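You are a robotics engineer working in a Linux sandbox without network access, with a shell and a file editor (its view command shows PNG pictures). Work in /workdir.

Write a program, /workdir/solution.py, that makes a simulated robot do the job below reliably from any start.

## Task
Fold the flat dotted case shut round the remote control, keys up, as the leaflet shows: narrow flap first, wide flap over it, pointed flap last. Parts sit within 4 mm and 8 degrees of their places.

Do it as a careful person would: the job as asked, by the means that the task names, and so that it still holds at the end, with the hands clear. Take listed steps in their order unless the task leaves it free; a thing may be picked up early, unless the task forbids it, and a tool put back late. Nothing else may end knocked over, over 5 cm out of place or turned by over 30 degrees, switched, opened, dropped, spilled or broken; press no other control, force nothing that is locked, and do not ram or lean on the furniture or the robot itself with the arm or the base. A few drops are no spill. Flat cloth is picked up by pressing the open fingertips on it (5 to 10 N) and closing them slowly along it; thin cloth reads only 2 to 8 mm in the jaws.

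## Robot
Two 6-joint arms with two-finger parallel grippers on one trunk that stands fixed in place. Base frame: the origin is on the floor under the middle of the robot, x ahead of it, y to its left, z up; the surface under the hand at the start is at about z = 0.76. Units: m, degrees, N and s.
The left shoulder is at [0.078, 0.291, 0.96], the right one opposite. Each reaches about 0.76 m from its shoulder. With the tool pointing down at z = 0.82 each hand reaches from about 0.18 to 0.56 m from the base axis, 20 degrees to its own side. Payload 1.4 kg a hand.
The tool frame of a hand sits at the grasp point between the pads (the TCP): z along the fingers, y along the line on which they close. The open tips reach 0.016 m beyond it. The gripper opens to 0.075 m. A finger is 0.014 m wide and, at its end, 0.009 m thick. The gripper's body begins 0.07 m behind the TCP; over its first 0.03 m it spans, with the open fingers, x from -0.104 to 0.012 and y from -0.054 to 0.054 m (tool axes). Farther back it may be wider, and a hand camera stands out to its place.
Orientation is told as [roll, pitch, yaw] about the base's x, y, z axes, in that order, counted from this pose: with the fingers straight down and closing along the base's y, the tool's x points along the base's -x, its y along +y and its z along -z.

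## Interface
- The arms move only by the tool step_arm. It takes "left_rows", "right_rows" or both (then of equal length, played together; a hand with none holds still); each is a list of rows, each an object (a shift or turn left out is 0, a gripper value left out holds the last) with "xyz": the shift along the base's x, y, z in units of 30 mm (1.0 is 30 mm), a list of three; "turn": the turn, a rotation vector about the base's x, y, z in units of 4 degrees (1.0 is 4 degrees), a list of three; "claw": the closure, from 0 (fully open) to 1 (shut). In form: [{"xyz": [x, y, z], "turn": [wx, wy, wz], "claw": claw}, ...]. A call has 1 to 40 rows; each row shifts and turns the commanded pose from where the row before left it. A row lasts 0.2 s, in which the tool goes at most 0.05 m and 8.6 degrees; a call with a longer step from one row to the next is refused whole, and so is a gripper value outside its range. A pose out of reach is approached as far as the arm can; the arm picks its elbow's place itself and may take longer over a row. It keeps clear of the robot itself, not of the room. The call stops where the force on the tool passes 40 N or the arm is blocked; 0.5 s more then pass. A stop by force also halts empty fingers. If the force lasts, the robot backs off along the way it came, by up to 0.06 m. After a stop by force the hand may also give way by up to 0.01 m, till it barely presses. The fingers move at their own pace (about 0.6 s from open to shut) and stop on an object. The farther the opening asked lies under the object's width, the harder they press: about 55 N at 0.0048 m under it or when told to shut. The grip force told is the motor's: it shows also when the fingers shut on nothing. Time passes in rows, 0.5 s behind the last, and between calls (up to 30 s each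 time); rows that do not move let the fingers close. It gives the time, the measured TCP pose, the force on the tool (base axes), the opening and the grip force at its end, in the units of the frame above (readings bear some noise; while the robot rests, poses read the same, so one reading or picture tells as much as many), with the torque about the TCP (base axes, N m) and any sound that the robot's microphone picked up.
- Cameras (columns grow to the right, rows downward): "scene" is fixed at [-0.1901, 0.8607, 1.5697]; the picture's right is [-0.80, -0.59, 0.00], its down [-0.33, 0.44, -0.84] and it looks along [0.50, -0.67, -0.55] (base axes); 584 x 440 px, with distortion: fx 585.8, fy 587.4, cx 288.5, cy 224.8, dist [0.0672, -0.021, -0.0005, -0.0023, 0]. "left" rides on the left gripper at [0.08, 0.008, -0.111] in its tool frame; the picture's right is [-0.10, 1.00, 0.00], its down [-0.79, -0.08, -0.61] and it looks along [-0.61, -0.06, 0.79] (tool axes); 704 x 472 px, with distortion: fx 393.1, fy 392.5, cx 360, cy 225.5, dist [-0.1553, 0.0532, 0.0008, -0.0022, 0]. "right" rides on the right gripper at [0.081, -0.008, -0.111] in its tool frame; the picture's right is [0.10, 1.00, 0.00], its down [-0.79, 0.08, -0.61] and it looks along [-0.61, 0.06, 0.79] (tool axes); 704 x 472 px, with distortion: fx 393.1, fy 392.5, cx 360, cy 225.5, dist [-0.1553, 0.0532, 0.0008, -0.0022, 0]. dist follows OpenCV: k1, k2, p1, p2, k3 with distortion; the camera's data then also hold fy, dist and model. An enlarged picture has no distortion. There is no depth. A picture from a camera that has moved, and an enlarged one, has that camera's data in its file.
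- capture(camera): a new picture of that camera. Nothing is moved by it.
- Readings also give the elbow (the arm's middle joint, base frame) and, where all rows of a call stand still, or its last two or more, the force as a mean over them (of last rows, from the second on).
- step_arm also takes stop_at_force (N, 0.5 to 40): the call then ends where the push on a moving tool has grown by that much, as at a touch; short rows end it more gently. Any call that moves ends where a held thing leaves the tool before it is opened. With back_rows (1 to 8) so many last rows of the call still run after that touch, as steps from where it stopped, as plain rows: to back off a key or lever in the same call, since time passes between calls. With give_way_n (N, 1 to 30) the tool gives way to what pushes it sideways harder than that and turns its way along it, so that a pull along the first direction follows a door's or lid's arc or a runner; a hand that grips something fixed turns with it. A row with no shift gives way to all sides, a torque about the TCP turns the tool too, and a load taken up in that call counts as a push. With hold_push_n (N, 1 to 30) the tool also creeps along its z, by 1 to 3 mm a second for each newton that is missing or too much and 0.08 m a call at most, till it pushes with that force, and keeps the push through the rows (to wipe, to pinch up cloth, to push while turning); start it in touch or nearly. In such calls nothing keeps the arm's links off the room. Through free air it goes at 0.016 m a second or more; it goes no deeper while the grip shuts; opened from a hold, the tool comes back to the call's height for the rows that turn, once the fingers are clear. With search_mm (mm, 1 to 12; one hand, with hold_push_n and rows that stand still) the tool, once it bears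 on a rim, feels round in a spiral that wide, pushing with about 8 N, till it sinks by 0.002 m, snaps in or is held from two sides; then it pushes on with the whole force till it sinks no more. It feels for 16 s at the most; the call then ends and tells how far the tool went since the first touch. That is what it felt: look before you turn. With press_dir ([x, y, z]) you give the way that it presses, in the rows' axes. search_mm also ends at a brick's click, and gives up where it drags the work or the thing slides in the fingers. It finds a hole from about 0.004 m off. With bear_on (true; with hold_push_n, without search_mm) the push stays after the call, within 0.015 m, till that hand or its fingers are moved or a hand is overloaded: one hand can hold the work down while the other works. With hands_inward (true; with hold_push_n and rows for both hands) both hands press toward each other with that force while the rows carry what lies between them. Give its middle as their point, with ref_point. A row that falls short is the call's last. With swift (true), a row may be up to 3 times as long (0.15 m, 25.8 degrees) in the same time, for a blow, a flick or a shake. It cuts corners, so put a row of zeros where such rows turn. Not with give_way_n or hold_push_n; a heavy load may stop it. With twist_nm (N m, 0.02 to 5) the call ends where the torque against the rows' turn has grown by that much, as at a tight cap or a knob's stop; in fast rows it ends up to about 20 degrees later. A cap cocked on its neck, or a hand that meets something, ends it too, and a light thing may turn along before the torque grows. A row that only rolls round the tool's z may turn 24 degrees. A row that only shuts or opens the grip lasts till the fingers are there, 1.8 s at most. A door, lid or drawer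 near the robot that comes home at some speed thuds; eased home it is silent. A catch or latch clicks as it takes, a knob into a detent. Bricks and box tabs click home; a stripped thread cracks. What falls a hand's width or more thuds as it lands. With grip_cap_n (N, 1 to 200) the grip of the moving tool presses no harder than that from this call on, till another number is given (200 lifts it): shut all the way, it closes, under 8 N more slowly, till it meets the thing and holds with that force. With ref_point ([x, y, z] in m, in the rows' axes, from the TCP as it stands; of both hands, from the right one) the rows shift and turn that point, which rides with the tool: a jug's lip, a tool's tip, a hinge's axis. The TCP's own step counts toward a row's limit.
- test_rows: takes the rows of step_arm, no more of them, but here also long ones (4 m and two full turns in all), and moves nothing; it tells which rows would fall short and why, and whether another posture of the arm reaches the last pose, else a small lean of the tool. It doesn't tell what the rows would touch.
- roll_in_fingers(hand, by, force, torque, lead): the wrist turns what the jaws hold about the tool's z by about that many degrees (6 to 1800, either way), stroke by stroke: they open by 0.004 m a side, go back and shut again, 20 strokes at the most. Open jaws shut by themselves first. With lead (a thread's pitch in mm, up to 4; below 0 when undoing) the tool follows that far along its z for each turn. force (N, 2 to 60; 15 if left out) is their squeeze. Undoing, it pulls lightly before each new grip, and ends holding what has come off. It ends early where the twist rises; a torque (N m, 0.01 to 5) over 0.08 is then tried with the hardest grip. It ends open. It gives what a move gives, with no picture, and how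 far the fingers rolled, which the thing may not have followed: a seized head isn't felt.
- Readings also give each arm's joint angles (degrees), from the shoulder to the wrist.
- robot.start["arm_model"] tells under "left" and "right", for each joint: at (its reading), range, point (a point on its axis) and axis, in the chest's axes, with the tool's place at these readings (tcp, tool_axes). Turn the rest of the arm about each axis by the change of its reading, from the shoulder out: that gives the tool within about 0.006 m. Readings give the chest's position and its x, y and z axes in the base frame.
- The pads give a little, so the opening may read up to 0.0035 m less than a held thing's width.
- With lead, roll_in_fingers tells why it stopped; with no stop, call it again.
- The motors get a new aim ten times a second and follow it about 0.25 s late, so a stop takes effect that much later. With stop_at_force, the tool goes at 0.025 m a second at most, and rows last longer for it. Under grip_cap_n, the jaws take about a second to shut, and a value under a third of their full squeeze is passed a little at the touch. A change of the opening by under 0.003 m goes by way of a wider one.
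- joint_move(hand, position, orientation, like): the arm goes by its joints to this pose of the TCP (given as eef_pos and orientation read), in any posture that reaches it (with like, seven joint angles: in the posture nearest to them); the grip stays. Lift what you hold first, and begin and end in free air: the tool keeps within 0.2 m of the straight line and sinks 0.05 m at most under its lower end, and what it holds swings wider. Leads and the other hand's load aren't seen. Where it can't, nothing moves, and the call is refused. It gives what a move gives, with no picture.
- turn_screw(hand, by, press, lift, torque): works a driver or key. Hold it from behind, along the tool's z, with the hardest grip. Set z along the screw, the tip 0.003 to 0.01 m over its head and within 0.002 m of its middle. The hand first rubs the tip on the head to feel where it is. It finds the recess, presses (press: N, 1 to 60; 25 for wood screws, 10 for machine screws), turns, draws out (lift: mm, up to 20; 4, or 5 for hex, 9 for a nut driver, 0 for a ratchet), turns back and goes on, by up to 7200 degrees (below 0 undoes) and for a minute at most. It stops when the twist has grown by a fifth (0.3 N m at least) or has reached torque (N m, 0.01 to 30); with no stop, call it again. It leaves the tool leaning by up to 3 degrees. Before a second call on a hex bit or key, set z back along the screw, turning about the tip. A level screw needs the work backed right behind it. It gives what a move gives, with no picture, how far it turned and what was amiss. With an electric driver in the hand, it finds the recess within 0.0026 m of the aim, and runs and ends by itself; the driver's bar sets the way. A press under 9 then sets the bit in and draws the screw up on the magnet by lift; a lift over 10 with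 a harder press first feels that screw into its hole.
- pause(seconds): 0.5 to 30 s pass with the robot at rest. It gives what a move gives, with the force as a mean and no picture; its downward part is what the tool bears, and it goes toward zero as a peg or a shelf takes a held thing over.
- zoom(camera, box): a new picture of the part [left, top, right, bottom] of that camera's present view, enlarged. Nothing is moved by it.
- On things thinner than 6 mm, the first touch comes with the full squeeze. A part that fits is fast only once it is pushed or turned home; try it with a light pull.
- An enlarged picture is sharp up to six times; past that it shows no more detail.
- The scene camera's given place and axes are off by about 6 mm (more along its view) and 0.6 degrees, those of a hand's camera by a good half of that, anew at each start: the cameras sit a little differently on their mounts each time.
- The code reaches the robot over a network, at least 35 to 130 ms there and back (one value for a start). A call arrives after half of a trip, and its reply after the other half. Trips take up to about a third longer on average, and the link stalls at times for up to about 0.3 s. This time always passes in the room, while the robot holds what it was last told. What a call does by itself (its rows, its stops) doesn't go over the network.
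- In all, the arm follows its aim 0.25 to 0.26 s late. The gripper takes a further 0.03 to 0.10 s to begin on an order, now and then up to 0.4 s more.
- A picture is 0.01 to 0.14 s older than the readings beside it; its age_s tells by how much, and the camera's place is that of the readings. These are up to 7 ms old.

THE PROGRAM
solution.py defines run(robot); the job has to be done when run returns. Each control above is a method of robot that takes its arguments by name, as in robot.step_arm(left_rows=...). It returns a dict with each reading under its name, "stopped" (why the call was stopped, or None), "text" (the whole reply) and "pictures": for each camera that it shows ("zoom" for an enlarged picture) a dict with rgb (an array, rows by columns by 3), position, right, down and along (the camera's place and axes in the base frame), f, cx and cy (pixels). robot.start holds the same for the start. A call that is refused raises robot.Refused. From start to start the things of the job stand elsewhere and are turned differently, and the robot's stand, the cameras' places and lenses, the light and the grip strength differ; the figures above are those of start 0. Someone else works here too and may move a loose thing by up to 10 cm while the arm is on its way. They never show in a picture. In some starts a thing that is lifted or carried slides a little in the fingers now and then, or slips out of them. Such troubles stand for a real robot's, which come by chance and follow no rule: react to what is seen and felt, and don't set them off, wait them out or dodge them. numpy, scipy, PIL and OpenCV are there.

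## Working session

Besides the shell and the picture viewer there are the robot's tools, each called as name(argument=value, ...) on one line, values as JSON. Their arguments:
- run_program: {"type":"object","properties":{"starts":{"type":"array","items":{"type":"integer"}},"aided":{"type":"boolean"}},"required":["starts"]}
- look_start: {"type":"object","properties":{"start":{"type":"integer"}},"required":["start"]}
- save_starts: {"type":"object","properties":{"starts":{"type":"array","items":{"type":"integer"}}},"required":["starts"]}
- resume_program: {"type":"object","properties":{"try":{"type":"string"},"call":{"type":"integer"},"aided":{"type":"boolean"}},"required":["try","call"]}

Start 0 reads:
time_s: 0.0
left_eef_pos: [0.2992, 0.1485, 0.973]
left_orientation: [0.2, 0.1, 0.0]
left_force: [0.5, 0.9, 0.2]
left_moment: [-0.01, 0.0, 0.03]
left_grip_width: 0.0751
left_gripper_force: 0.0
left_joint angles: [28.2, 10.9, 0.0, 94.3, 75.0, 90.1, 28.2]
left_elbow: [0.1196, 0.2654, 1.2191]
right_eef_pos: [0.2688, -0.455, 0.9712]
right_orientation: [-0.4, 0.2, -0.2]
right_force: [0.1, -0.3, 0.3]
right_moment: [-0.05, 0.0, 0.03]
right_grip_width: 0.0753
right_gripper_force: 0.2
right_joint angles: [-31.3, 5.2, 0.0, 101.1, 73.5, 90.5, -31.0]
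right_elbow: [0.1005, -0.3249, 1.2225]
chest position: [0.0, -0.0001, 0.9598]
chest axes: [[1.0, 0.0, 0.0], [0.0, 1.0, 0.0], [0.0, 0.0, 1.0]]
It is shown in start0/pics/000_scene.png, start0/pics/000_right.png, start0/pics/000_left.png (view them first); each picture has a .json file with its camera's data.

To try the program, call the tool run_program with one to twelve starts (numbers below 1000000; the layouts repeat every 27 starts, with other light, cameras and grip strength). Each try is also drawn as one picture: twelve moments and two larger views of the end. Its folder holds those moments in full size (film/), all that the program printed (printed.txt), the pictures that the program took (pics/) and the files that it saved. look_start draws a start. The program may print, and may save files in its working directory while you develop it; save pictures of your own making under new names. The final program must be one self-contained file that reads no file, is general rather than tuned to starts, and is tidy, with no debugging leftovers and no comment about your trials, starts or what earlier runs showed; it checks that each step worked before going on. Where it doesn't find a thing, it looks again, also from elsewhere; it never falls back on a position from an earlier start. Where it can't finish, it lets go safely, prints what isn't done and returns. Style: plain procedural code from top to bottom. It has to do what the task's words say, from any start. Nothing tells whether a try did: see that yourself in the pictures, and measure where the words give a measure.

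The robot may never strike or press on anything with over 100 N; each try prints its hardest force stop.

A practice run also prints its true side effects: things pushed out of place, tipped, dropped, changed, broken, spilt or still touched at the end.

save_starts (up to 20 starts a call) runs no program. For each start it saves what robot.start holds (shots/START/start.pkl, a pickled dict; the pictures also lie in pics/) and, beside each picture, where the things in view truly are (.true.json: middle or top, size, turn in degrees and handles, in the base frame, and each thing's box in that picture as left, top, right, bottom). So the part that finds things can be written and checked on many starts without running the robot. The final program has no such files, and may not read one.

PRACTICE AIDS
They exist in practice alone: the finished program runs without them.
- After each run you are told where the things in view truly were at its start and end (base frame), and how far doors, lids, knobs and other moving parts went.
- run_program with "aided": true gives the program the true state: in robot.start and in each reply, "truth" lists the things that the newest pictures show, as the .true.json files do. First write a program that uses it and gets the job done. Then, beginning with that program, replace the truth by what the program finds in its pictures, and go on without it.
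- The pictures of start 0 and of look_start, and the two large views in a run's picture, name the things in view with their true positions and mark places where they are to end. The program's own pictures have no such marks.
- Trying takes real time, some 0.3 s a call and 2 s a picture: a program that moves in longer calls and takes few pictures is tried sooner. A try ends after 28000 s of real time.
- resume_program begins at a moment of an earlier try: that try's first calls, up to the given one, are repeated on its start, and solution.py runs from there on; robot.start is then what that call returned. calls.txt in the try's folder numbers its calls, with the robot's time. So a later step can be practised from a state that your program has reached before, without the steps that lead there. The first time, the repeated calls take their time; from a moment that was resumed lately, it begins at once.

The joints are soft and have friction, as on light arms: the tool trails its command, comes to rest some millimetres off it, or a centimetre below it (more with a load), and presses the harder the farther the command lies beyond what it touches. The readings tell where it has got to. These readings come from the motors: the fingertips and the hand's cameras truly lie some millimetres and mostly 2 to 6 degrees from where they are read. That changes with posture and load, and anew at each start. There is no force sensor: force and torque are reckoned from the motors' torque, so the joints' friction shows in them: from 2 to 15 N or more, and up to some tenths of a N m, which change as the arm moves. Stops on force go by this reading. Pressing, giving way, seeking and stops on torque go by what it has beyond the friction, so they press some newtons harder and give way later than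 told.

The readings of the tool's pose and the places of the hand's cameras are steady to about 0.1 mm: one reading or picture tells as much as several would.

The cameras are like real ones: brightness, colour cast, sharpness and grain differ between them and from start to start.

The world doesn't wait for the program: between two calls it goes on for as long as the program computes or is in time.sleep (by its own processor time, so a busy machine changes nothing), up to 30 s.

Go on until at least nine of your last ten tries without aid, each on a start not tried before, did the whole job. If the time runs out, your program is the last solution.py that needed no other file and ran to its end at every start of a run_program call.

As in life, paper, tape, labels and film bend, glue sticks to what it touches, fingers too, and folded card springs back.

```bash
cd /workdir; ls -laR . | head -50; cat start0/pics/*.json; nproc; free -g; python3 -c "import cv2, scipy, numpy; print(cv2.__version__, scipy.__version__, numpy.__version__)"; pip list 2>/dev/null
```

```text
.:
total 16
drwxr-xr-x  4 agent agent 4096 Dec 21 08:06 .
drwxr-xr-x 22 root  root  4096 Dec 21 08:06 ..
drwxr-xr-x  2 agent agent 4096 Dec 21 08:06 pics
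drwxr-xr-x  3 agent agent 4096 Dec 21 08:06 start0

./pics:
total 8
drwxr-xr-x 2 agent agent 4096 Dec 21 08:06 .
drwxr-xr-x 4 agent agent 4096 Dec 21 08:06 ..

./start0:
total 12
drwxr-xr-x 3 agent agent 4096 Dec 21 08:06 .
drwxr-xr-x 4 agent agent 4096 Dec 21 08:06 ..
drwxr-xr-x 2 agent agent 4096 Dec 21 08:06 pics

./start0/pics:
total 1236
drwxr-xr-x 2 agent agent   4096 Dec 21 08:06 .
drwxr-xr-x 3 agent agent   4096 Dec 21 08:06 ..
-rw-r--r-- 1 agent agent    278 Jan  1  1970 000_left.json
-rw-r--r-- 1 agent agent 416975 Jan  1  1970 000_left.png
-rw-r--r-- 1 agent agent    277 Jan  1  1970 000_right.json
-rw-r--r-- 1 agent agent 431974 Jan  1  1970 000_right.png
-rw-r--r-- 1 agent agent    279 Jan  1  1970 000_scene.json
-rw-r--r-- 1 agent agent 393010 Jan  1  1970 000_scene.png
{"position": [0.2189, 0.1562, 1.0845], "right": [0.0973, 0.9952, 0.0035], "down": [0.7879, -0.0792, 0.6107], "along": [0.6081, -0.0567, -0.7919], "f": 393.1, "cx": 360.0, "cy": 225.5, "fy": 392.5, "dist": [-0.1553, 0.0532, 0.0008, -0.0022, 0], "model": "radial", "age_s": 0.042}{"position": [0.189, -0.4611, 1.0829], "right": [-0.0926, 0.9957, -0.0067], "down": [0.789, 0.0775, 0.6095], "along": [0.6073, 0.0512, -0.7928], "f": 393.1, "cx": 360.0, "cy": 225.5, "fy": 392.5, "dist": [-0.1553, 0.0532, 0.0008, -0.0022, 0], "model": "radial", "age_s": 0.023}{"position": [-0.1901, 0.8607, 1.5697], "right": [-0.8046, -0.5939, 0.0], "down": [-0.3264, 0.4422, -0.8354], "along": [0.4961, -0.6721, -0.5497], "f": 585.8, "cx": 288.5, "cy": 224.8, "fy": 587.4, "dist": [0.0672, -0.021, -0.0005, -0.0023, 0], "model": "radial", "age_s": 0.075}2
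               total        used        free      shared  buff/cache   available
Mem:               3           0           3           0           0           3
Swap:              0           0           0
4.12.0 1.16.1 2.3.5
```

View /workdir/start0/pics/000_scene.png

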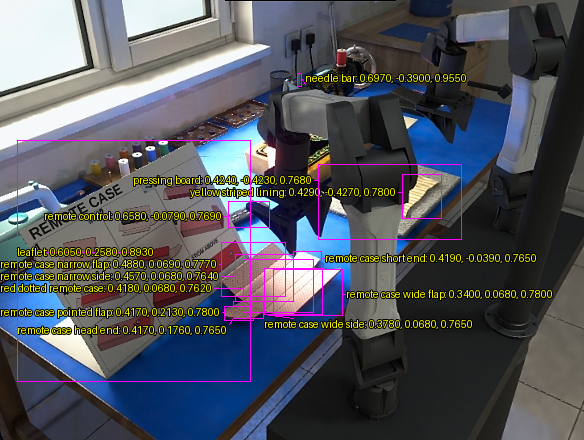

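View /workdir/start0/pics/000_right.png

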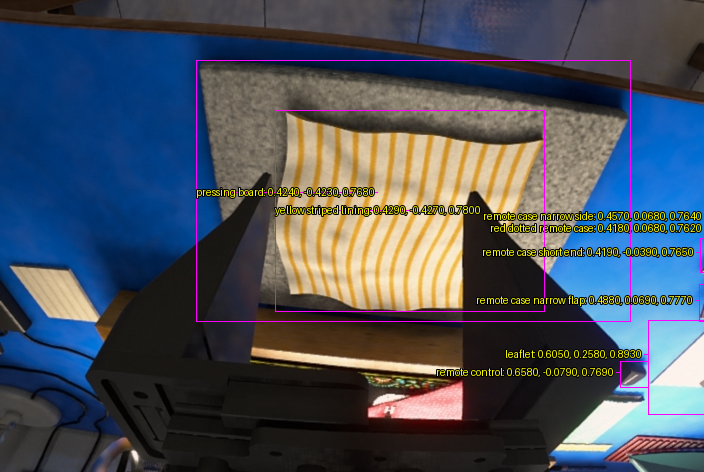

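View /workdir/start0/pics/000_left.png

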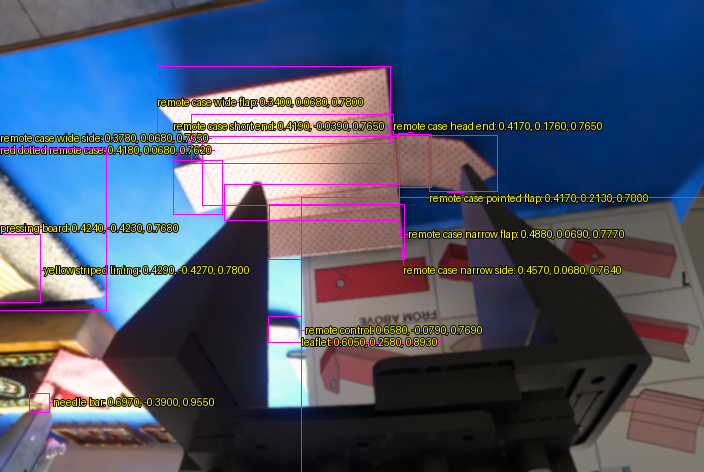

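save_starts(starts=[0,1,2,3,4,5,6,7,8,9,10,11,12,13,14,15,16,17,18,19])

```text
shots/0: start.pkl, pics/000_scene.true.json, pics/000_right.true.json, pics/000_left.true.json
shots/1: start.pkl, pics/000_scene.true.json, pics/000_right.true.json, pics/000_left.true.json
shots/2: start.pkl, pics/000_scene.true.json, pics/000_right.true.json, pics/000_left.true.json
shots/3: start.pkl, pics/000_scene.true.json, pics/000_right.true.json, pics/000_left.true.json
shots/4: start.pkl, pics/000_scene.true.json, pics/000_right.true.json, pics/000_left.true.json
shots/5: start.pkl, pics/000_scene.true.json, pics/000_right.true.json, pics/000_left.true.json
shots/6: start.pkl, pics/000_scene.true.json, pics/000_right.true.json, pics/000_left.true.json
shots/7: start.pkl, pics/000_scene.true.json, pics/000_right.true.json, pics/000_left.true.json
shots/8: start.pkl, pics/000_scene.true.json, pics/000_right.true.json, pics/000_left.true.json
shots/9: start.pkl, pics/000_scene.true.json, pics/000_right.true.json, pics/000_left.true.json
shots/10: start.pkl, pics/000_scene.true.json, pics/000_right.true.json, pics/000_left.true.json
shots/11: start.pkl, pics/000_scene.true.json, pics/000_right.true.json, pics/000_left.true.json
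shots/12: start.pkl, pics/000_scene.true.json, pics/000_right.true.json, pics/000_left.true.json
shots/13: start.pkl, pics/000_scene.true.json, pics/000_right.true.json, pics/000_left.true.json
shots/14: start.pkl, pics/000_scene.true.json, pics/000_right.true.json, pics/000_left.true.json
shots/15: start.pkl, pics/000_scene.true.json, pics/000_right.true.json, pics/000_left.true.json
shots/16: start.pkl, pics/000_scene.true.json, pics/000_right.true.json, pics/000_left.true.json
shots/17: start.pkl, pics/000_scene.true.json, pics/000_right.true.json, pics/000_left.true.json
shots/18: start.pkl, pics/000_scene.true.json, pics/000_right.true.json, pics/000_left.true.json
shots/19: start.pkl, pics/000_scene.true.json, pics/000_right.true.json, pics/000_left.true.json
```

look_start(start=1)

```text
time_s: 0.0
left_eef_pos: [0.2507, 0.4774, 0.9718]
left_orientation: [0.6, 0.1, 0.1]
left_force: [0.4, 0.9, -0.4]
left_moment: [0.0, -0.01, 0.02]
left_grip_width: 0.0748
left_gripper_force: 0.0
left_joint angles: [-36.8, 4.5, 0.0, 101.8, 73.3, 90.5, -36.7]
left_elbow: [0.0926, 0.3233, 1.2236]
right_eef_pos: [0.3072, -0.1321, 1.0123]
right_orientation: [0.1, -0.4, 0.2]
right_force: [0.1, -0.1, -0.5]
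right_moment: [-0.03, 0.0, 0.01]
right_grip_width: 0.075
right_gripper_force: 0.0
right_joint angles: [30.1, 14.3, 0.0, 81.0, 84.3, 90.2, 29.9]
right_elbow: [0.1339, -0.2567, 1.214]
chest position: [0.0001, 0.0, 0.9599]
chest axes: [[1.0, 0.0002, 0.0], [-0.0002, 1.0, 0.0], [0.0, 0.0, 1.0]]
pictures: runs/002_start1/pics/000_scene.png, runs/002_start1/pics/000_right.png, runs/002_start1/pics/000_left.png
```

```bash
cd /workdir; ls -R shots/0; cat shots/0/pics/000_scene.true.json; echo; cat shots/0/pics/000_left.true.json; python3 -c "
import pickle
s=pickle.load(open('shots/0/start.pkl','rb'))
for k,v in s.items():
    if k=='pictures':
        for c,p in v.items(): print(c,{a:(b if a!='rgb' else b.shape) for a,b in p.items()})
    else: print(k,':',v)
"
```

```text
shots/0:
pics
start.pkl

shots/0/pics:
000_left.json
000_left.png
000_left.true.json
000_right.json
000_right.png
000_right.true.json
000_scene.json
000_scene.png
000_scene.true.json
{"time_s": 0.0, "things": [{"name": "red dotted remote case", "centre": [0.418, 0.068, 0.762], "size": [0.186, 0.054, 0.004], "yaw": 90.0, "tilt": 0, "foot_top_z": [0.76, 0.763], "box": [243, 259, 313, 312]}, {"name": "remote control", "centre": [0.658, -0.079, 0.769], "size": [0.046, 0.175, 0.017], "yaw": 167.0, "tilt": 0, "foot_top_z": [0.76, 0.777], "box": [228, 201, 269, 227]}, {"name": "remote case wide flap", "centre": [0.34, 0.068, 0.78], "moves": "turns", "axis": [-0.01, 1.0, 0.0], "pivot": [0.365, 0.068, 0.768], "now": 13.9, "shut_open": [90.0, 0.0], "box": [273, 269, 342, 315]}, {"name": "remote case wide side", "centre": [0.378, 0.068, 0.765], "moves": "turns", "axis": [-0.01, 1.0, 0.0], "pivot": [0.391, 0.068, 0.762], "now": 12.7, "shut_open": [90.0, 0.0], "box": [264, 268, 322, 314]}, {"name": "remote case pointed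 flap", "centre": [0.417, 0.213, 0.78], "moves": "turns", "axis": [1.0, 0.01, 0.0], "pivot": [0.417, 0.191, 0.769], "now": 14.0, "shut_open": [90.0, 0.0], "box": [224, 306, 253, 320]}, {"name": "remote case head end", "centre": [0.417, 0.176, 0.765], "moves": "turns", "axis": [1.0, 0.01, 0.0], "pivot": [0.417, 0.161, 0.762], "now": 13.5, "shut_open": [90.0, 0.0], "box": [233, 301, 263, 318]}, {"name": "yellow striped lining", "centre": [0.429, -0.427, 0.78], "corners": [[0.532, -0.529, 0.783], [0.53, -0.315, 0.781], [0.31, -0.315, 0.779], [0.313, -0.53, 0.779]], "top_z": 0.784, "box": [402, 174, 441, 218]}, {"name": "pressing board", "centre": [0.424, -0.423, 0.768], "size": [0.36, 0.29, 0.016], "yaw": -89.0, "tilt": 0, "foot_top_z": [0.76, 0.776], "box": [318, 164, 461, 239]}, {"name": "remote case narrow side", "centre": [0.457, 0.068, 0.764], "moves": "turns", "axis": [0.01, -1.0, 0.0], "pivot": [0.445, 0.068, 0.762], "now": 13.1, "shut_open": [90.0, 0.0], "box": [235, 254, 293, 301]}, {"name": "remote case narrow flap", "centre": [0.488, 0.069, 0.777], "moves": "turns", "axis": [0.01, -1.0, 0.0], "pivot": [0.468, 0.069, 0.767], "now": 13.9, "shut_open": [90.0, 0.0], "box": [221, 242, 285, 296]}, {"name": "remote case short end", "centre": [0.419, -0.039, 0.765], "moves": "turns", "axis": [-1.0, -0.01, 0.0], "pivot": [0.419, -0.025, 0.762], "now": 14.0, "shut_open": [90.0, 0.0], "box": [293, 251, 321, 268]}, {"name": "leaflet", "centre": [0.605, 0.258, 0.893], "size": [0.42, 0.193, 0.265], "yaw": -88.0, "tilt": 0, "foot_top_z": [0.76, 1.025], "box": [17, 140, 250, 381]}, {"name": "needle bar", "centre": [0.697, -0.39, 0.955], "moves": "slides", "axis": [0.0, 0.0, -1.0], "now": 0.0, "shut_open": [-0.001, 0.028], "box": [297, 73, 301, 86]}]}
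{"time_s": 0.0, "things": [{"name": "red dotted remote case", "centre": [0.418, 0.068, 0.762], "size": [0.186, 0.054, 0.004], "yaw": 90.0, "tilt": 0, "foot_top_z": [0.76, 0.763], "box": [202, 136, 399, 205]}, {"name": "remote control", "centre": [0.658, -0.079, 0.769], "size": [0.046, 0.175, 0.017], "yaw": 167.0, "tilt": 0, "foot_top_z": [0.76, 0.777], "box": [268, 316, 301, 342]}, {"name": "remote case wide flap", "centre": [0.34, 0.068, 0.78], "moves": "turns", "axis": [-0.01, 1.0, 0.0], "pivot": [0.365, 0.068, 0.768], "now": 13.9, "shut_open": [90.0, 0.0], "box": [157, 66, 390, 143]}, {"name": "remote case wide side", "centre": [0.378, 0.068, 0.765], "moves": "turns", "axis": [-0.01, 1.0, 0.0], "pivot": [0.391, 0.068, 0.762], "now": 12.7, "shut_open": [90.0, 0.0], "box": [191, 114, 393, 163]}, {"name": "remote case pointed flap", "centre": [0.417, 0.213, 0.78], "moves": "turns", "axis": [1.0, 0.01, 0.0], "pivot": [0.417, 0.191, 0.769], "now": 14.0, "shut_open": [90.0, 0.0], "box": [429, 135, 497, 191]}, {"name": "remote case head end", "centre": [0.417, 0.176, 0.765], "moves": "turns", "axis": [1.0, 0.01, 0.0], "pivot": [0.417, 0.161, 0.762], "now": 13.5, "shut_open": [90.0, 0.0], "box": [393, 134, 431, 187]}, {"name": "yellow striped lining", "centre": [0.429, -0.427, 0.78], "corners": [[0.532, -0.529, 0.783], [0.53, -0.315, 0.781], [0.31, -0.315, 0.779], [0.313, -0.53, 0.779]], "top_z": 0.784, "box": [-16, 234, 40, 302]}, {"name": "pressing board", "centre": [0.424, -0.423, 0.768], "size": [0.36, 0.29, 0.016], "yaw": -89.0, "tilt": 0, "foot_top_z": [0.76, 0.776], "box": [-15, 148, 106, 310]}, {"name": "remote case narrow side", "centre": [0.457, 0.068, 0.764], "moves": "turns", "axis": [0.01, -1.0, 0.0], "pivot": [0.445, 0.068, 0.762], "now": 13.1, "shut_open": [90.0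, 0.0], "box": [224, 184, 399, 220]}, {"name": "remote case narrow flap", "centre": [0.488, 0.069, 0.777], "moves": "turns", "axis": [0.01, -1.0, 0.0], "pivot": [0.468, 0.069, 0.767], "now": 13.9, "shut_open": [90.0, 0.0], "box": [269, 204, 404, 259]}, {"name": "remote case short end", "centre": [0.419, -0.039, 0.765], "moves": "turns", "axis": [-1.0, -0.01, 0.0], "pivot": [0.419, -0.025, 0.762], "now": 14.0, "shut_open": [90.0, 0.0], "box": [173, 160, 222, 214]}, {"name": "leaflet", "centre": [0.605, 0.258, 0.893], "size": [0.42, 0.193, 0.265], "yaw": -88.0, "tilt": 0, "foot_top_z": [0.76, 1.025], "box": [301, 197, 730, 488]}, {"name": "needle bar", "centre": [0.697, -0.39, 0.955], "moves": "slides", "axis": [0.0, 0.0, -1.0], "now": 0.0, "shut_open": [-0.001, 0.028], "box": [29, 393, 49, 412]}]}stopped : None
text : time_s: 0.0
left_eef_pos: [0.2992, 0.1485, 0.973]
left_orientation: [0.2, 0.1, 0.0]
left_force: [0.5, 0.9, 0.2]
left_moment: [-0.01, 0.0, 0.03]
left_grip_width: 0.0751
left_gripper_force: 0.0
left_joint angles: [28.2, 10.9, 0.0, 94.3, 75.0, 90.1, 28.2]
left_elbow: [0.1196, 0.2654, 1.2191]
right_eef_pos: [0.2688, -0.455, 0.9712]
right_orientation: [-0.4, 0.2, -0.2]
right_force: [0.1, -0.3, 0.3]
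right_moment: [-0.05, 0.0, 0.03]
right_grip_width: 0.0753
right_gripper_force: 0.2
right_joint angles: [-31.3, 5.2, 0.0, 101.1, 73.5, 90.5, -31.0]
right_elbow: [0.1005, -0.3249, 1.2225]
chest position: [0.0, -0.0001, 0.9598]
chest axes: [[1.0, 0.0, 0.0], [0.0, 1.0, 0.0], [0.0, 0.0, 1.0]]
time_s : 0.0
left_eef_pos : [0.2992, 0.1485, 0.973]
left_orientation : [0.2, 0.1, 0.0]
left_force : [0.5, 0.9, 0.2]
left_moment : [-0.01, 0.0, 0.03]
left_grip_width : 0.0751
left_gripper_force : 0.0
left_joint angles : [28.2, 10.9, 0.0, 94.3, 75.0, 90.1, 28.2]
left_elbow : [0.1196, 0.2654, 1.2191]
right_eef_pos : [0.2688, -0.455, 0.9712]
right_orientation : [-0.4, 0.2, -0.2]
right_force : [0.1, -0.3, 0.3]
right_moment : [-0.05, 0.0, 0.03]
right_grip_width : 0.0753
right_gripper_force : 0.2
right_joint angles : [-31.3, 5.2, 0.0, 101.1, 73.5, 90.5, -31.0]
right_elbow : [0.1005, -0.3249, 1.2225]
chest position : [0.0, -0.0001, 0.9598]
chest axes : [[1.0, 0.0, 0.0], [0.0, 1.0, 0.0], [0.0, 0.0, 1.0]]
scene {'position': array([-0.1901,  0.8607,  1.5697]), 'right': array([-0.8046, -0.5939,  0.    ]), 'down': array([-0.3264,  0.4422, -0.8354]), 'along': array([ 0.4961, -0.6721, -0.5497]), 'f': 585.8, 'cx': 288.5, 'cy': 224.8, 'fy': 587.4, 'dist': array([ 0.0672, -0.021 , -0.0005, -0.0023,  0.    ]), 'model': 'radial', 'age_s': 0.075, 'rgb': (440, 584, 3)}
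right {'position': array([ 0.189 , -0.4611,  1.0829]), 'right': array([-0.0926,  0.9957, -0.0067]), 'down': array([0.789 , 0.0775, 0.6095]), 'along': array([ 0.6073,  0.0512, -0.7928]), 'f': 393.1, 'cx': 360.0, 'cy': 225.5, 'fy': 392.5, 'dist': array([-0.1553,  0.0532,  0.0008, -0.0022,  0.    ]), 'model': 'radial', 'age_s': 0.023, 'rgb': (472, 704, 3)}
left {'position': array([0.2189, 0.1562, 1.0845]), 'right': array([0.0973, 0.9952, 0.0035]), 'down': array([ 0.7879, -0.0792,  0.6107]), 'along': array([ 0.6081, -0.0567, -0.7919]), 'f': 393.1, 'cx': 360.0, 'cy': 225.5, 'fy': 392.5, 'dist': array([-0.1553,  0.0532,  0.0008, -0.0022,  0.    ]), 'model': 'radial', 'age_s': 0.042, 'rgb': (472, 704, 3)}
arm_model : {'left': {'at': [28.17, 10.86, 0.0, 94.31, 74.99, 90.09, 28.21], 'range': [[-148.0, 173.0], [-88.0, 118.0], [0.0, 0.0], [2.0, 175.0], [-88.0, 88.0], [2.0, 178.0], [-118.0, 118.0]], 'point': [[0.06, 0.3, -0.0409], [0.0776, 0.2905, 0.0], [0.0776, 0.2905, 0.0], [0.1215, 0.2671, 0.2593], [0.3438, 0.148, 0.2531], [0.3784, 0.1295, 0.179], [0.3435, 0.1483, 0.1438]], 'axis': [[0.0, 0.0, -1.0], [0.472, 0.8816, 0.0], [0.0, 0.0, 0.0], [0.472, 0.8816, 0.0], [0.472, 0.8816, 0.0], [0.8816, -0.472, -0.0028], [0.0017, -0.0027, 1.0]], 'slides': [False, False, False, False, False, False, False], 'tcp': [0.2993, 0.1486, 0.0129], 'tool_axes': [[-1.0, -0.0009, 0.0017], [-0.0009, 1.0, 0.0027], [-0.0017, 0.0027, -1.0]]}, 'right': {'at': [-31.27, 5.24, 0.0, 101.13, 73.53, 90.46, -31.03], 'range': [[-148.0, 173.0], [-88.0, 118.0], [0.0, 0.0], [2.0, 175.0], [-88.0, 88.0], [2.0, 178.0], [-118.0, 118.0]], 'point': [[0.06, -0.3, -0.0409], [0.0771, -0.3104, 0.0], [0.0771, -0.3104, 0.0], [0.0977, -0.3229, 0.2629], [0.3131, -0.4537, 0.2514], [0.347, -0.4743, 0.1775], [0.3131, -0.454, 0.1421]], 'axis':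 [[0.0, 0.0, 1.0], [0.519, 0.8548, 0.0], [0.0, 0.0, 0.0], [0.519, 0.8548, 0.0], [0.519, 0.8548, 0.0], [-0.8548, 0.519, -0.0018], [-0.0027, -0.0078, -1.0]], 'slides': [False, False, False, False, False, False, False], 'tcp': [0.2688, -0.4549, 0.0112], 'tool_axes': [[-1.0, 0.0041, 0.0026], [0.0041, 1.0, -0.0078], [-0.0027, -0.0078, -1.0]]}}
```

View /workdir/runs/002_start1/pics/000_scene.png

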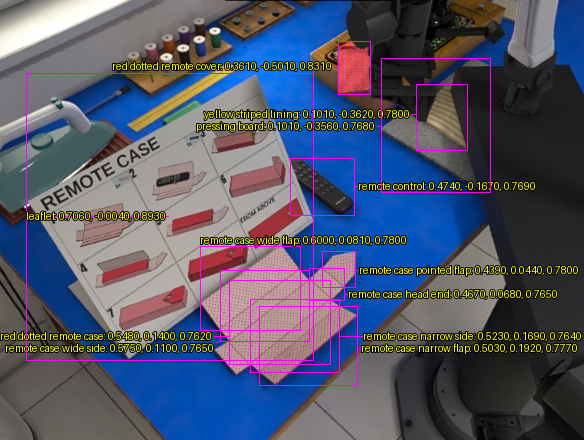

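View /workdir/runs/002_start1/pics/000_right.png

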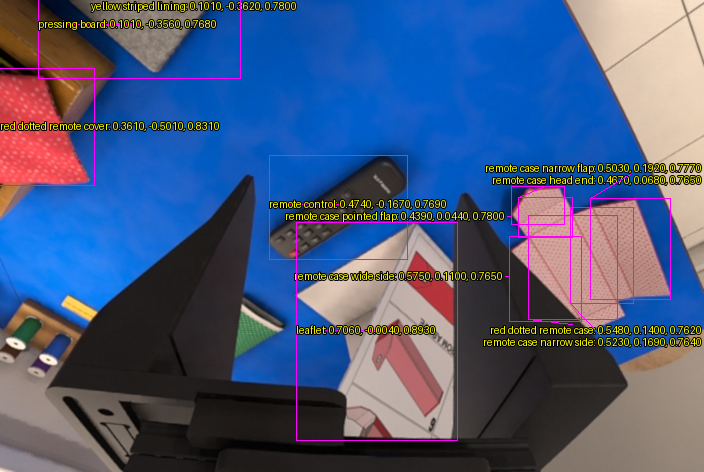

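save_starts(starts=[20,21,22,23,24,25,26,27,28,29,30,31,32,33,34,35,36,37,38,39])

```text
shots/20: start.pkl, pics/000_scene.true.json, pics/000_right.true.json, pics/000_left.true.json
shots/21: start.pkl, pics/000_scene.true.json, pics/000_right.true.json, pics/000_left.true.json
shots/22: start.pkl, pics/000_scene.true.json, pics/000_right.true.json, pics/000_left.true.json
shots/23: start.pkl, pics/000_scene.true.json, pics/000_right.true.json, pics/000_left.true.json
shots/24: start.pkl, pics/000_scene.true.json, pics/000_right.true.json, pics/000_left.true.json
shots/25: start.pkl, pics/000_scene.true.json, pics/000_right.true.json, pics/000_left.true.json
shots/26: start.pkl, pics/000_scene.true.json, pics/000_right.true.json, pics/000_left.true.json
shots/27: start.pkl, pics/000_scene.true.json, pics/000_right.true.json, pics/000_left.true.json
shots/28: start.pkl, pics/000_scene.true.json, pics/000_right.true.json, pics/000_left.true.json
shots/29: start.pkl, pics/000_scene.true.json, pics/000_right.true.json, pics/000_left.true.json
shots/30: start.pkl, pics/000_scene.true.json, pics/000_right.true.json, pics/000_left.true.json
shots/31: start.pkl, pics/000_scene.true.json, pics/000_right.true.json, pics/000_left.true.json
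shots/32: start.pkl, pics/000_scene.true.json, pics/000_right.true.json, pics/000_left.true.json
shots/33: start.pkl, pics/000_scene.true.json, pics/000_right.true.json, pics/000_left.true.json
shots/34: start.pkl, pics/000_scene.true.json, pics/000_right.true.json, pics/000_left.true.json
shots/35: start.pkl, pics/000_scene.true.json, pics/000_right.true.json, pics/000_left.true.json
shots/36: start.pkl, pics/000_scene.true.json, pics/000_right.true.json, pics/000_left.true.json
shots/37: start.pkl, pics/000_scene.true.json, pics/000_right.true.json, pics/000_left.true.json
shots/38: start.pkl, pics/000_scene.true.json, pics/000_right.true.json, pics/000_left.true.json
shots/39: start.pkl, pics/000_scene.true.json, pics/000_right.true.json, pics/000_left.true.json
```

```bash
cd /workdir; mkdir -p dev; cat > dev/table.py <<'E'
import json,pickle,numpy as np,glob,sys
def truth(s):
    d={}
    for c in ['scene','left','right']:
        for t in json.load(open(f'/workdir/shots/{s}/pics/000_{c}.true.json'))['things']:
            d.setdefault(t['name'],t)
    return d
if __name__=='__main__':
  for s in range(40):
    d=truth(s); st=pickle.load(open(f'shots/{s}/start.pkl','rb'))
    cn=[k for k in d if k.endswith('remote case')]
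    c=d[cn[0]] if cn else None
    r=d.get('remote control'); l=d.get('leaflet')
    def ang(n):
        if n not in d or c is None: return None
        v=np.array(d[n]['centre'])-c['centre']; return round(np.degrees(np.arctan2(v[1],v[0])))
    print(s,cn[0][:-12] if cn else None,c and (c['centre'],c['size']),'head',ang('remote case head end'),'wide',ang('remote case wide side'),'| R',r and (r['centre'][:2],r['size'],r['yaw']),'| L',l and (l['centre'][:2],l['yaw']),'|',st['left_eef_pos'],st['right_eef_pos'],np.round(st['pictures']['scene']['position'],2))
E
python3 dev/table.py
```

```text
0 red dotted ([0.418, 0.068, 0.762], [0.186, 0.054, 0.004]) head 91 wide 180 | R ([0.658, -0.079], [0.046, 0.175, 0.017], 167.0) | L ([0.605, 0.258], -88.0) | [0.2992, 0.1485, 0.973] [0.2688, -0.455, 0.9712] [-0.19  0.86  1.57]
1 red dotted ([0.548, 0.14, 0.762], [0.186, 0.054, 0.004]) head -138 wide -48 | R ([0.474, -0.167], [0.046, 0.175, 0.017], -139.0) | L ([0.706, -0.004], -137.0) | [0.2507, 0.4774, 0.9718] [0.3072, -0.1321, 1.0123] [0.54 0.65 1.64]
2 red dotted ([0.528, 0.166, 0.762], [0.186, 0.054, 0.004]) head -113 wide None | R ([0.479, -0.201], [0.046, 0.175, 0.017], 150.0) | L None | [0.2477, 0.4796, 0.9709] [0.2533, -0.0992, 1.0075] [0.51 1.24 1.59]
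3 red dotted ([0.526, 0.073, 0.762], [0.186, 0.054, 0.004]) head -146 wide -56 | R ([0.419, -0.248], [0.046, 0.175, 0.017], 49.0) | L None | [0.2723, 0.4472, 1.0008] [0.2959, -0.1525, 1.0186] [0.43 0.76 1.54]
4 red dotted ([0.312, 0.081, 0.762], [0.186, 0.054, 0.004]) head -116 wide -25 | R ([0.551, -0.135], [0.046, 0.175, 0.017], 65.0) | L ([0.627, 0.232], -92.0) | [0.311, 0.1233, 0.9724] [0.2679, -0.4581, 0.9706] [0.09 0.65 1.49]
5 red dotted ([0.431, 0.105, 0.762], [0.186, 0.054, 0.004]) head -68 wide 22 | R ([0.583, -0.108], [0.046, 0.175, 0.017], -17.0) | L ([0.719, 0.235], -89.0) | [0.3445, 0.1918, 0.9725] [0.2722, -0.4482, 0.9698] [0.02 0.66 1.42]
6 red dotted ([0.451, -0.03, 0.762], [0.186, 0.054, 0.004]) head 41 wide 130 | R ([0.453, -0.256], [0.046, 0.175, 0.017], -179.0) | L None | [0.2699, 0.0458, 0.974] [0.3302, -0.2627, 0.9736] [0.75 0.66 1.33]
7 red dotted ([0.512, 0.051, 0.762], [0.186, 0.054, 0.004]) head None wide None | R ([0.504, -0.255], [0.046, 0.175, 0.017], -35.0) | L None | [0.3157, 0.1098, 0.9738] [0.1814, -0.5224, 0.9761] [0.63 0.62 1.59]
8 red dotted ([0.533, 0.126, 0.762], [0.186, 0.054, 0.004]) head -171 wide None | R ([0.547, -0.155], [0.046, 0.175, 0.017], 61.0) | L None | [0.3401, 0.199, 0.9735] [0.2726, -0.4527, 1.0169] [0.43 0.68 1.62]
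9 red dotted ([0.536, 0.074, 0.762], [0.186, 0.054, 0.004]) head None wide None | R ([0.472, -0.199], [0.046, 0.175, 0.017], 69.0) | L None | [0.267, 0.4551, 0.9937] [0.2582, -0.4709, 0.9716] [0.86 0.75 1.45]
10 red dotted ([0.554, 0.15, 0.762], [0.186, 0.054, 0.004]) head -127 wide -37 | R ([0.517, -0.173], [0.046, 0.175, 0.017], -150.0) | L None | [0.2495, 0.4781, 0.9708] [0.317, -0.1057, 0.9729] [0.71 0.82 1.52]
11 red dotted ([0.333, 0.114, 0.762], [0.186, 0.054, 0.004]) head 124 wide -147 | R ([0.494, -0.176], [0.046, 0.175, 0.017], -137.0) | L ([0.582, 0.2], -85.0) | [0.3072, 0.1282, 1.0014] [0.2706, -0.4555, 1.004] [-0.07  1.1   1.14]
12 red dotted ([0.484, 0.109, 0.762], [0.186, 0.054, 0.004]) head -133 wide -43 | R ([0.473, -0.148], [0.046, 0.175, 0.017], 102.0) | L ([0.719, 0.096], -129.0) | [0.2995, 0.1477, 0.9726] [0.2579, -0.0899, 1.015] [0.42 0.74 1.5 ]
13 red dotted ([0.455, 0.019, 0.762], [0.186, 0.054, 0.004]) head -155 wide -65 | R ([0.482, -0.3], [0.046, 0.175, 0.017], 119.0) | L None | [0.2893, 0.4232, 0.9709] [0.342, -0.1981, 0.9734] [0.68 0.84 1.43]
14 red dotted ([0.429, 0.155, 0.762], [0.186, 0.054, 0.004]) head 99 wide -171 | R ([0.634, -0.141], [0.046, 0.175, 0.017], 137.0) | L ([0.636, 0.198], -87.0) | [0.2773, 0.185, 1.0185] [0.2788, -0.4382, 0.9941] [0.18 0.63 1.41]
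15 red dotted ([0.501, 0.109, 0.762], [0.186, 0.054, 0.004]) head None wide None | R ([0.421, -0.25], [0.046, 0.175, 0.017], 81.0) | L None | [0.2676, 0.4597, 0.9708] [0.2576, -0.4657, 1.0216] [0.67 0.88 1.85]
16 red dotted ([0.377, 0.055, 0.762], [0.186, 0.054, 0.004]) head -10 wide 80 | R ([0.645, -0.074], [0.046, 0.175, 0.017], 67.0) | L ([0.626, 0.275], -93.0) | [0.2507, 0.105, 1.0139] [0.3048, -0.1318, 0.9731] [0.   0.66 1.52]
17 red dotted ([0.397, 0.051, 0.762], [0.186, 0.054, 0.004]) head -136 wide -48 | R ([0.621, -0.111], [0.046, 0.175, 0.017], 14.0) | L ([0.637, 0.254], -93.0) | [0.3132, 0.1177, 0.975] [0.3118, -0.1173, 0.9734] [0.03 0.64 1.51]
18 red dotted ([0.453, 0.07, 0.762], [0.186, 0.054, 0.004]) head -70 wide 20 | R ([0.563, -0.105], [0.046, 0.175, 0.017], -93.0) | L ([0.674, 0.233], -91.0) | [0.3048, 0.1382, 0.9722] [0.3008, -0.1449, 0.9721] [-0.08  0.95  1.57]
19 red dotted ([0.456, 0.033, 0.762], [0.186, 0.054, 0.004]) head -161 wide -71 | R ([0.438, -0.217], [0.046, 0.175, 0.017], -59.0) | L None | [0.279, 0.4383, 0.9705] [0.3637, -0.2574, 0.9733] [0.57 0.67 1.65]
20 red dotted ([0.384, 0.105, 0.762], [0.186, 0.054, 0.004]) head 133 wide -137 | R ([0.565, -0.102], [0.046, 0.175, 0.017], -61.0) | L ([0.638, 0.279], -93.0) | [0.2965, 0.1538, 1.0103] [0.2756, -0.4457, 0.9941] [0.02 0.7  1.41]
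21 red dotted ([0.512, -0.004, 0.762], [0.186, 0.054, 0.004]) head -132 wide -43 | R ([0.445, -0.23], [0.046, 0.175, 0.017], -164.0) | L None | [0.2644, 0.0648, 1.0172] [0.3288, -0.2199, 0.9725] [0.65 0.98 1.62]
22 red dotted ([0.478, 0.055, 0.762], [0.186, 0.054, 0.004]) head None wide None | R ([0.607, -0.2], [0.046, 0.175, 0.017], 132.0) | L None | [0.2711, 0.4504, 1.0099] [0.2547, -0.4754, 1.0244] [0.58 0.94 1.94]
23 red dotted ([0.462, 0.016, 0.762], [0.186, 0.054, 0.004]) head -120 wide -31 | R ([0.442, -0.285], [0.046, 0.175, 0.017], -177.0) | L None | [0.2881, 0.4232, 0.9714] [0.2888, -0.167, 1.0239] [0.46 0.68 1.6 ]
24 red dotted ([0.49, 0.018, 0.762], [0.186, 0.054, 0.004]) head None wide 149 | R ([0.427, -0.319], [0.046, 0.175, 0.017], -112.0) | L None | [0.2908, 0.4203, 0.969] [0.2797, -0.181, 1.0335] [0.55 0.6  1.68]
25 red dotted ([0.484, -0.003, 0.762], [0.186, 0.054, 0.004]) head None wide None | R ([0.561, -0.341], [0.046, 0.175, 0.017], -118.0) | L None | [0.2903, 0.4123, 0.9673] [0.2226, -0.5074, 0.9991] [0.58 0.44 1.69]
26 red dotted ([0.419, 0.127, 0.762], [0.186, 0.054, 0.004]) head -62 wide 27 | R ([0.632, -0.13], [0.046, 0.175, 0.017], 179.0) | L None | [0.2491, 0.4784, 0.9708] [0.3015, -0.1362, 0.972] [-0.39  0.96  1.4 ]
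27 red dotted ([0.418, 0.068, 0.762], [0.186, 0.054, 0.004]) head 91 wide 180 | R ([0.658, -0.079], [0.046, 0.175, 0.017], 167.0) | L ([0.605, 0.258], -88.0) | [0.3019, 0.1416, 0.9723] [0.3073, -0.1275, 0.973] [-0.08  0.99  1.61]
28 red dotted ([0.548, 0.14, 0.762], [0.186, 0.054, 0.004]) head -138 wide -48 | R ([0.474, -0.167], [0.046, 0.175, 0.017], -139.0) | L ([0.706, -0.004], -137.0) | [0.2505, 0.4772, 0.9983] [0.3072, -0.1321, 1.0116] [0.64 0.68 1.58]
29 red dotted ([0.528, 0.166, 0.762], [0.186, 0.054, 0.004]) head -113 wide None | R ([0.479, -0.201], [0.046, 0.175, 0.017], 150.0) | L None | [0.2479, 0.4799, 0.9708] [0.3066, -0.1349, 1.0142] [0.45 0.76 1.63]
30 red dotted ([0.526, 0.073, 0.762], [0.186, 0.054, 0.004]) head None wide None | R ([0.419, -0.248], [0.046, 0.175, 0.017], 49.0) | L None | [0.2745, 0.4496, 0.9716] [0.2514, -0.4748, 0.9719] [0.61 0.57 1.61]
31 red dotted ([0.312, 0.081, 0.762], [0.186, 0.054, 0.004]) head -116 wide -25 | R ([0.551, -0.135], [0.046, 0.175, 0.017], 65.0) | L ([0.627, 0.232], -92.0) | [0.3115, 0.1176, 0.9725] [0.2685, -0.4587, 0.9702] [0.12 0.19 1.8 ]
32 red dotted ([0.431, 0.105, 0.762], [0.186, 0.054, 0.004]) head None wide None | R ([0.583, -0.108], [0.046, 0.175, 0.017], -17.0) | L None | [0.249, 0.4741, 1.0279] [0.2728, -0.4487, 0.9701] [-0.48 -0.98  1.96]
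33 red dotted ([0.451, -0.03, 0.762], [0.186, 0.054, 0.004]) head 41 wide 130 | R ([0.453, -0.256], [0.046, 0.175, 0.017], -179.0) | L None | [0.2677, 0.0568, 0.9737] [0.2827, -0.1759, 1.0239] [0.59 0.57 1.53]
34 red dotted ([0.512, 0.051, 0.762], [0.186, 0.054, 0.004]) head None wide None | R ([0.504, -0.255], [0.046, 0.175, 0.017], -35.0) | L None | [0.3121, 0.1175, 0.9738] [0.1802, -0.5211, 0.9751] [0.59 0.66 1.55]
35 red dotted ([0.533, 0.126, 0.762], [0.186, 0.054, 0.004]) head -171 wide -81 | R ([0.547, -0.155], [0.046, 0.175, 0.017], 61.0) | L None | [0.2521, 0.4753, 0.9725] [0.3154, -0.1087, 0.9742] [0.49 0.88 1.52]
36 red dotted ([0.536, 0.074, 0.762], [0.186, 0.054, 0.004]) head -163 wide None | R ([0.472, -0.199], [0.046, 0.175, 0.017], 69.0) | L None | [0.3148, 0.1137, 0.9728] [0.2573, -0.4725, 0.972] [0.65 0.56 1.65]
37 red dotted ([0.554, 0.15, 0.762], [0.186, 0.054, 0.004]) head -127 wide -37 | R ([0.517, -0.173], [0.046, 0.175, 0.017], -150.0) | L None | [0.2493, 0.4777, 1.0042] [0.3045, -0.1348, 0.9722] [0.83 0.74 1.51]
38 red dotted ([0.333, 0.115, 0.762], [0.186, 0.054, 0.004]) head 124 wide -146 | R ([0.494, -0.176], [0.046, 0.175, 0.017], -137.0) | L ([0.582, 0.2], -85.0) | [0.3073, 0.1278, 0.9734] [0.2702, -0.4542, 0.9714] [-0.28  0.78  1.61]
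39 red dotted ([0.484, 0.109, 0.762], [0.186, 0.054, 0.004]) head -133 wide -44 | R ([0.473, -0.148], [0.046, 0.175, 0.017], 102.0) | L ([0.719, 0.095], -129.0) | [0.2965, 0.1537, 0.9726] [0.3134, -0.1154, 0.9723] [0.37 1.06 1.67]
```

```bash
cd /workdir; cat > dev/mont.py <<'E'
import sys,cv2,numpy as np
def mont(imgs,cols,w,labels=None):
    out=[]
    h=None
    for i,im in enumerate(imgs):
        if isinstance(im,str): im=cv2.imread(im)
        if h is None: h=int(im.shape[0]*w/im.shape[1])
        s=min(w/im.shape[1],h/im.shape[0])
        im2=cv2.resize(im,None,fx=s,fy=s,interpolation=cv2.INTER_AREA if s<1 else cv2.INTER_CUBIC)
        c=np.zeros((h,w,3),np.uint8); c[:min(h,im2.shape[0]),:min(w,im2.shape[1])]=im2[:h,:w]
        if labels: cv2.putText(c,str(labels[i]),(4,16),0,0.55,(0,0,0),3);cv2.putText(c,str(labels[i]),(4,16),0,0.55,(0,255,255),1)
        out.append(c)
    while len(out)%cols: out.append(np.zeros_like(out[0]))
    return np.vstack([np.hstack(out[i:i+cols]) for i in range(0,len(out),cols)])
if __name__=='__main__':
    import os
    cv2.imwrite(sys.argv[1],mont(sys.argv[4:],int(sys.argv[2]),int(sys.argv[3]),[os.path.basename(f)[:-4] for f in sys.argv[4:]]))
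E
python3 - <<'E'
import sys; sys.path.insert(0,'dev')
from mont import *
cv2.imwrite('pics/m1.png',mont([f'shots/{s}/pics/000_scene.png' for s in range(12)],4,480,list(range(12))))
cv2.imwrite('pics/m2.png',mont([f'shots/{s}/pics/000_scene.png' for s in range(12,27)],4,480,list(range(12,27))))
im=cv2.imread('shots/1/pics/000_scene.png')
cv2.imwrite('pics/l1.png',cv2.resize(im[60:400,10:380],None,fx=3.5,fy=3.5,interpolation=cv2.INTER_CUBIC))
E
```

```text
(no output)
```

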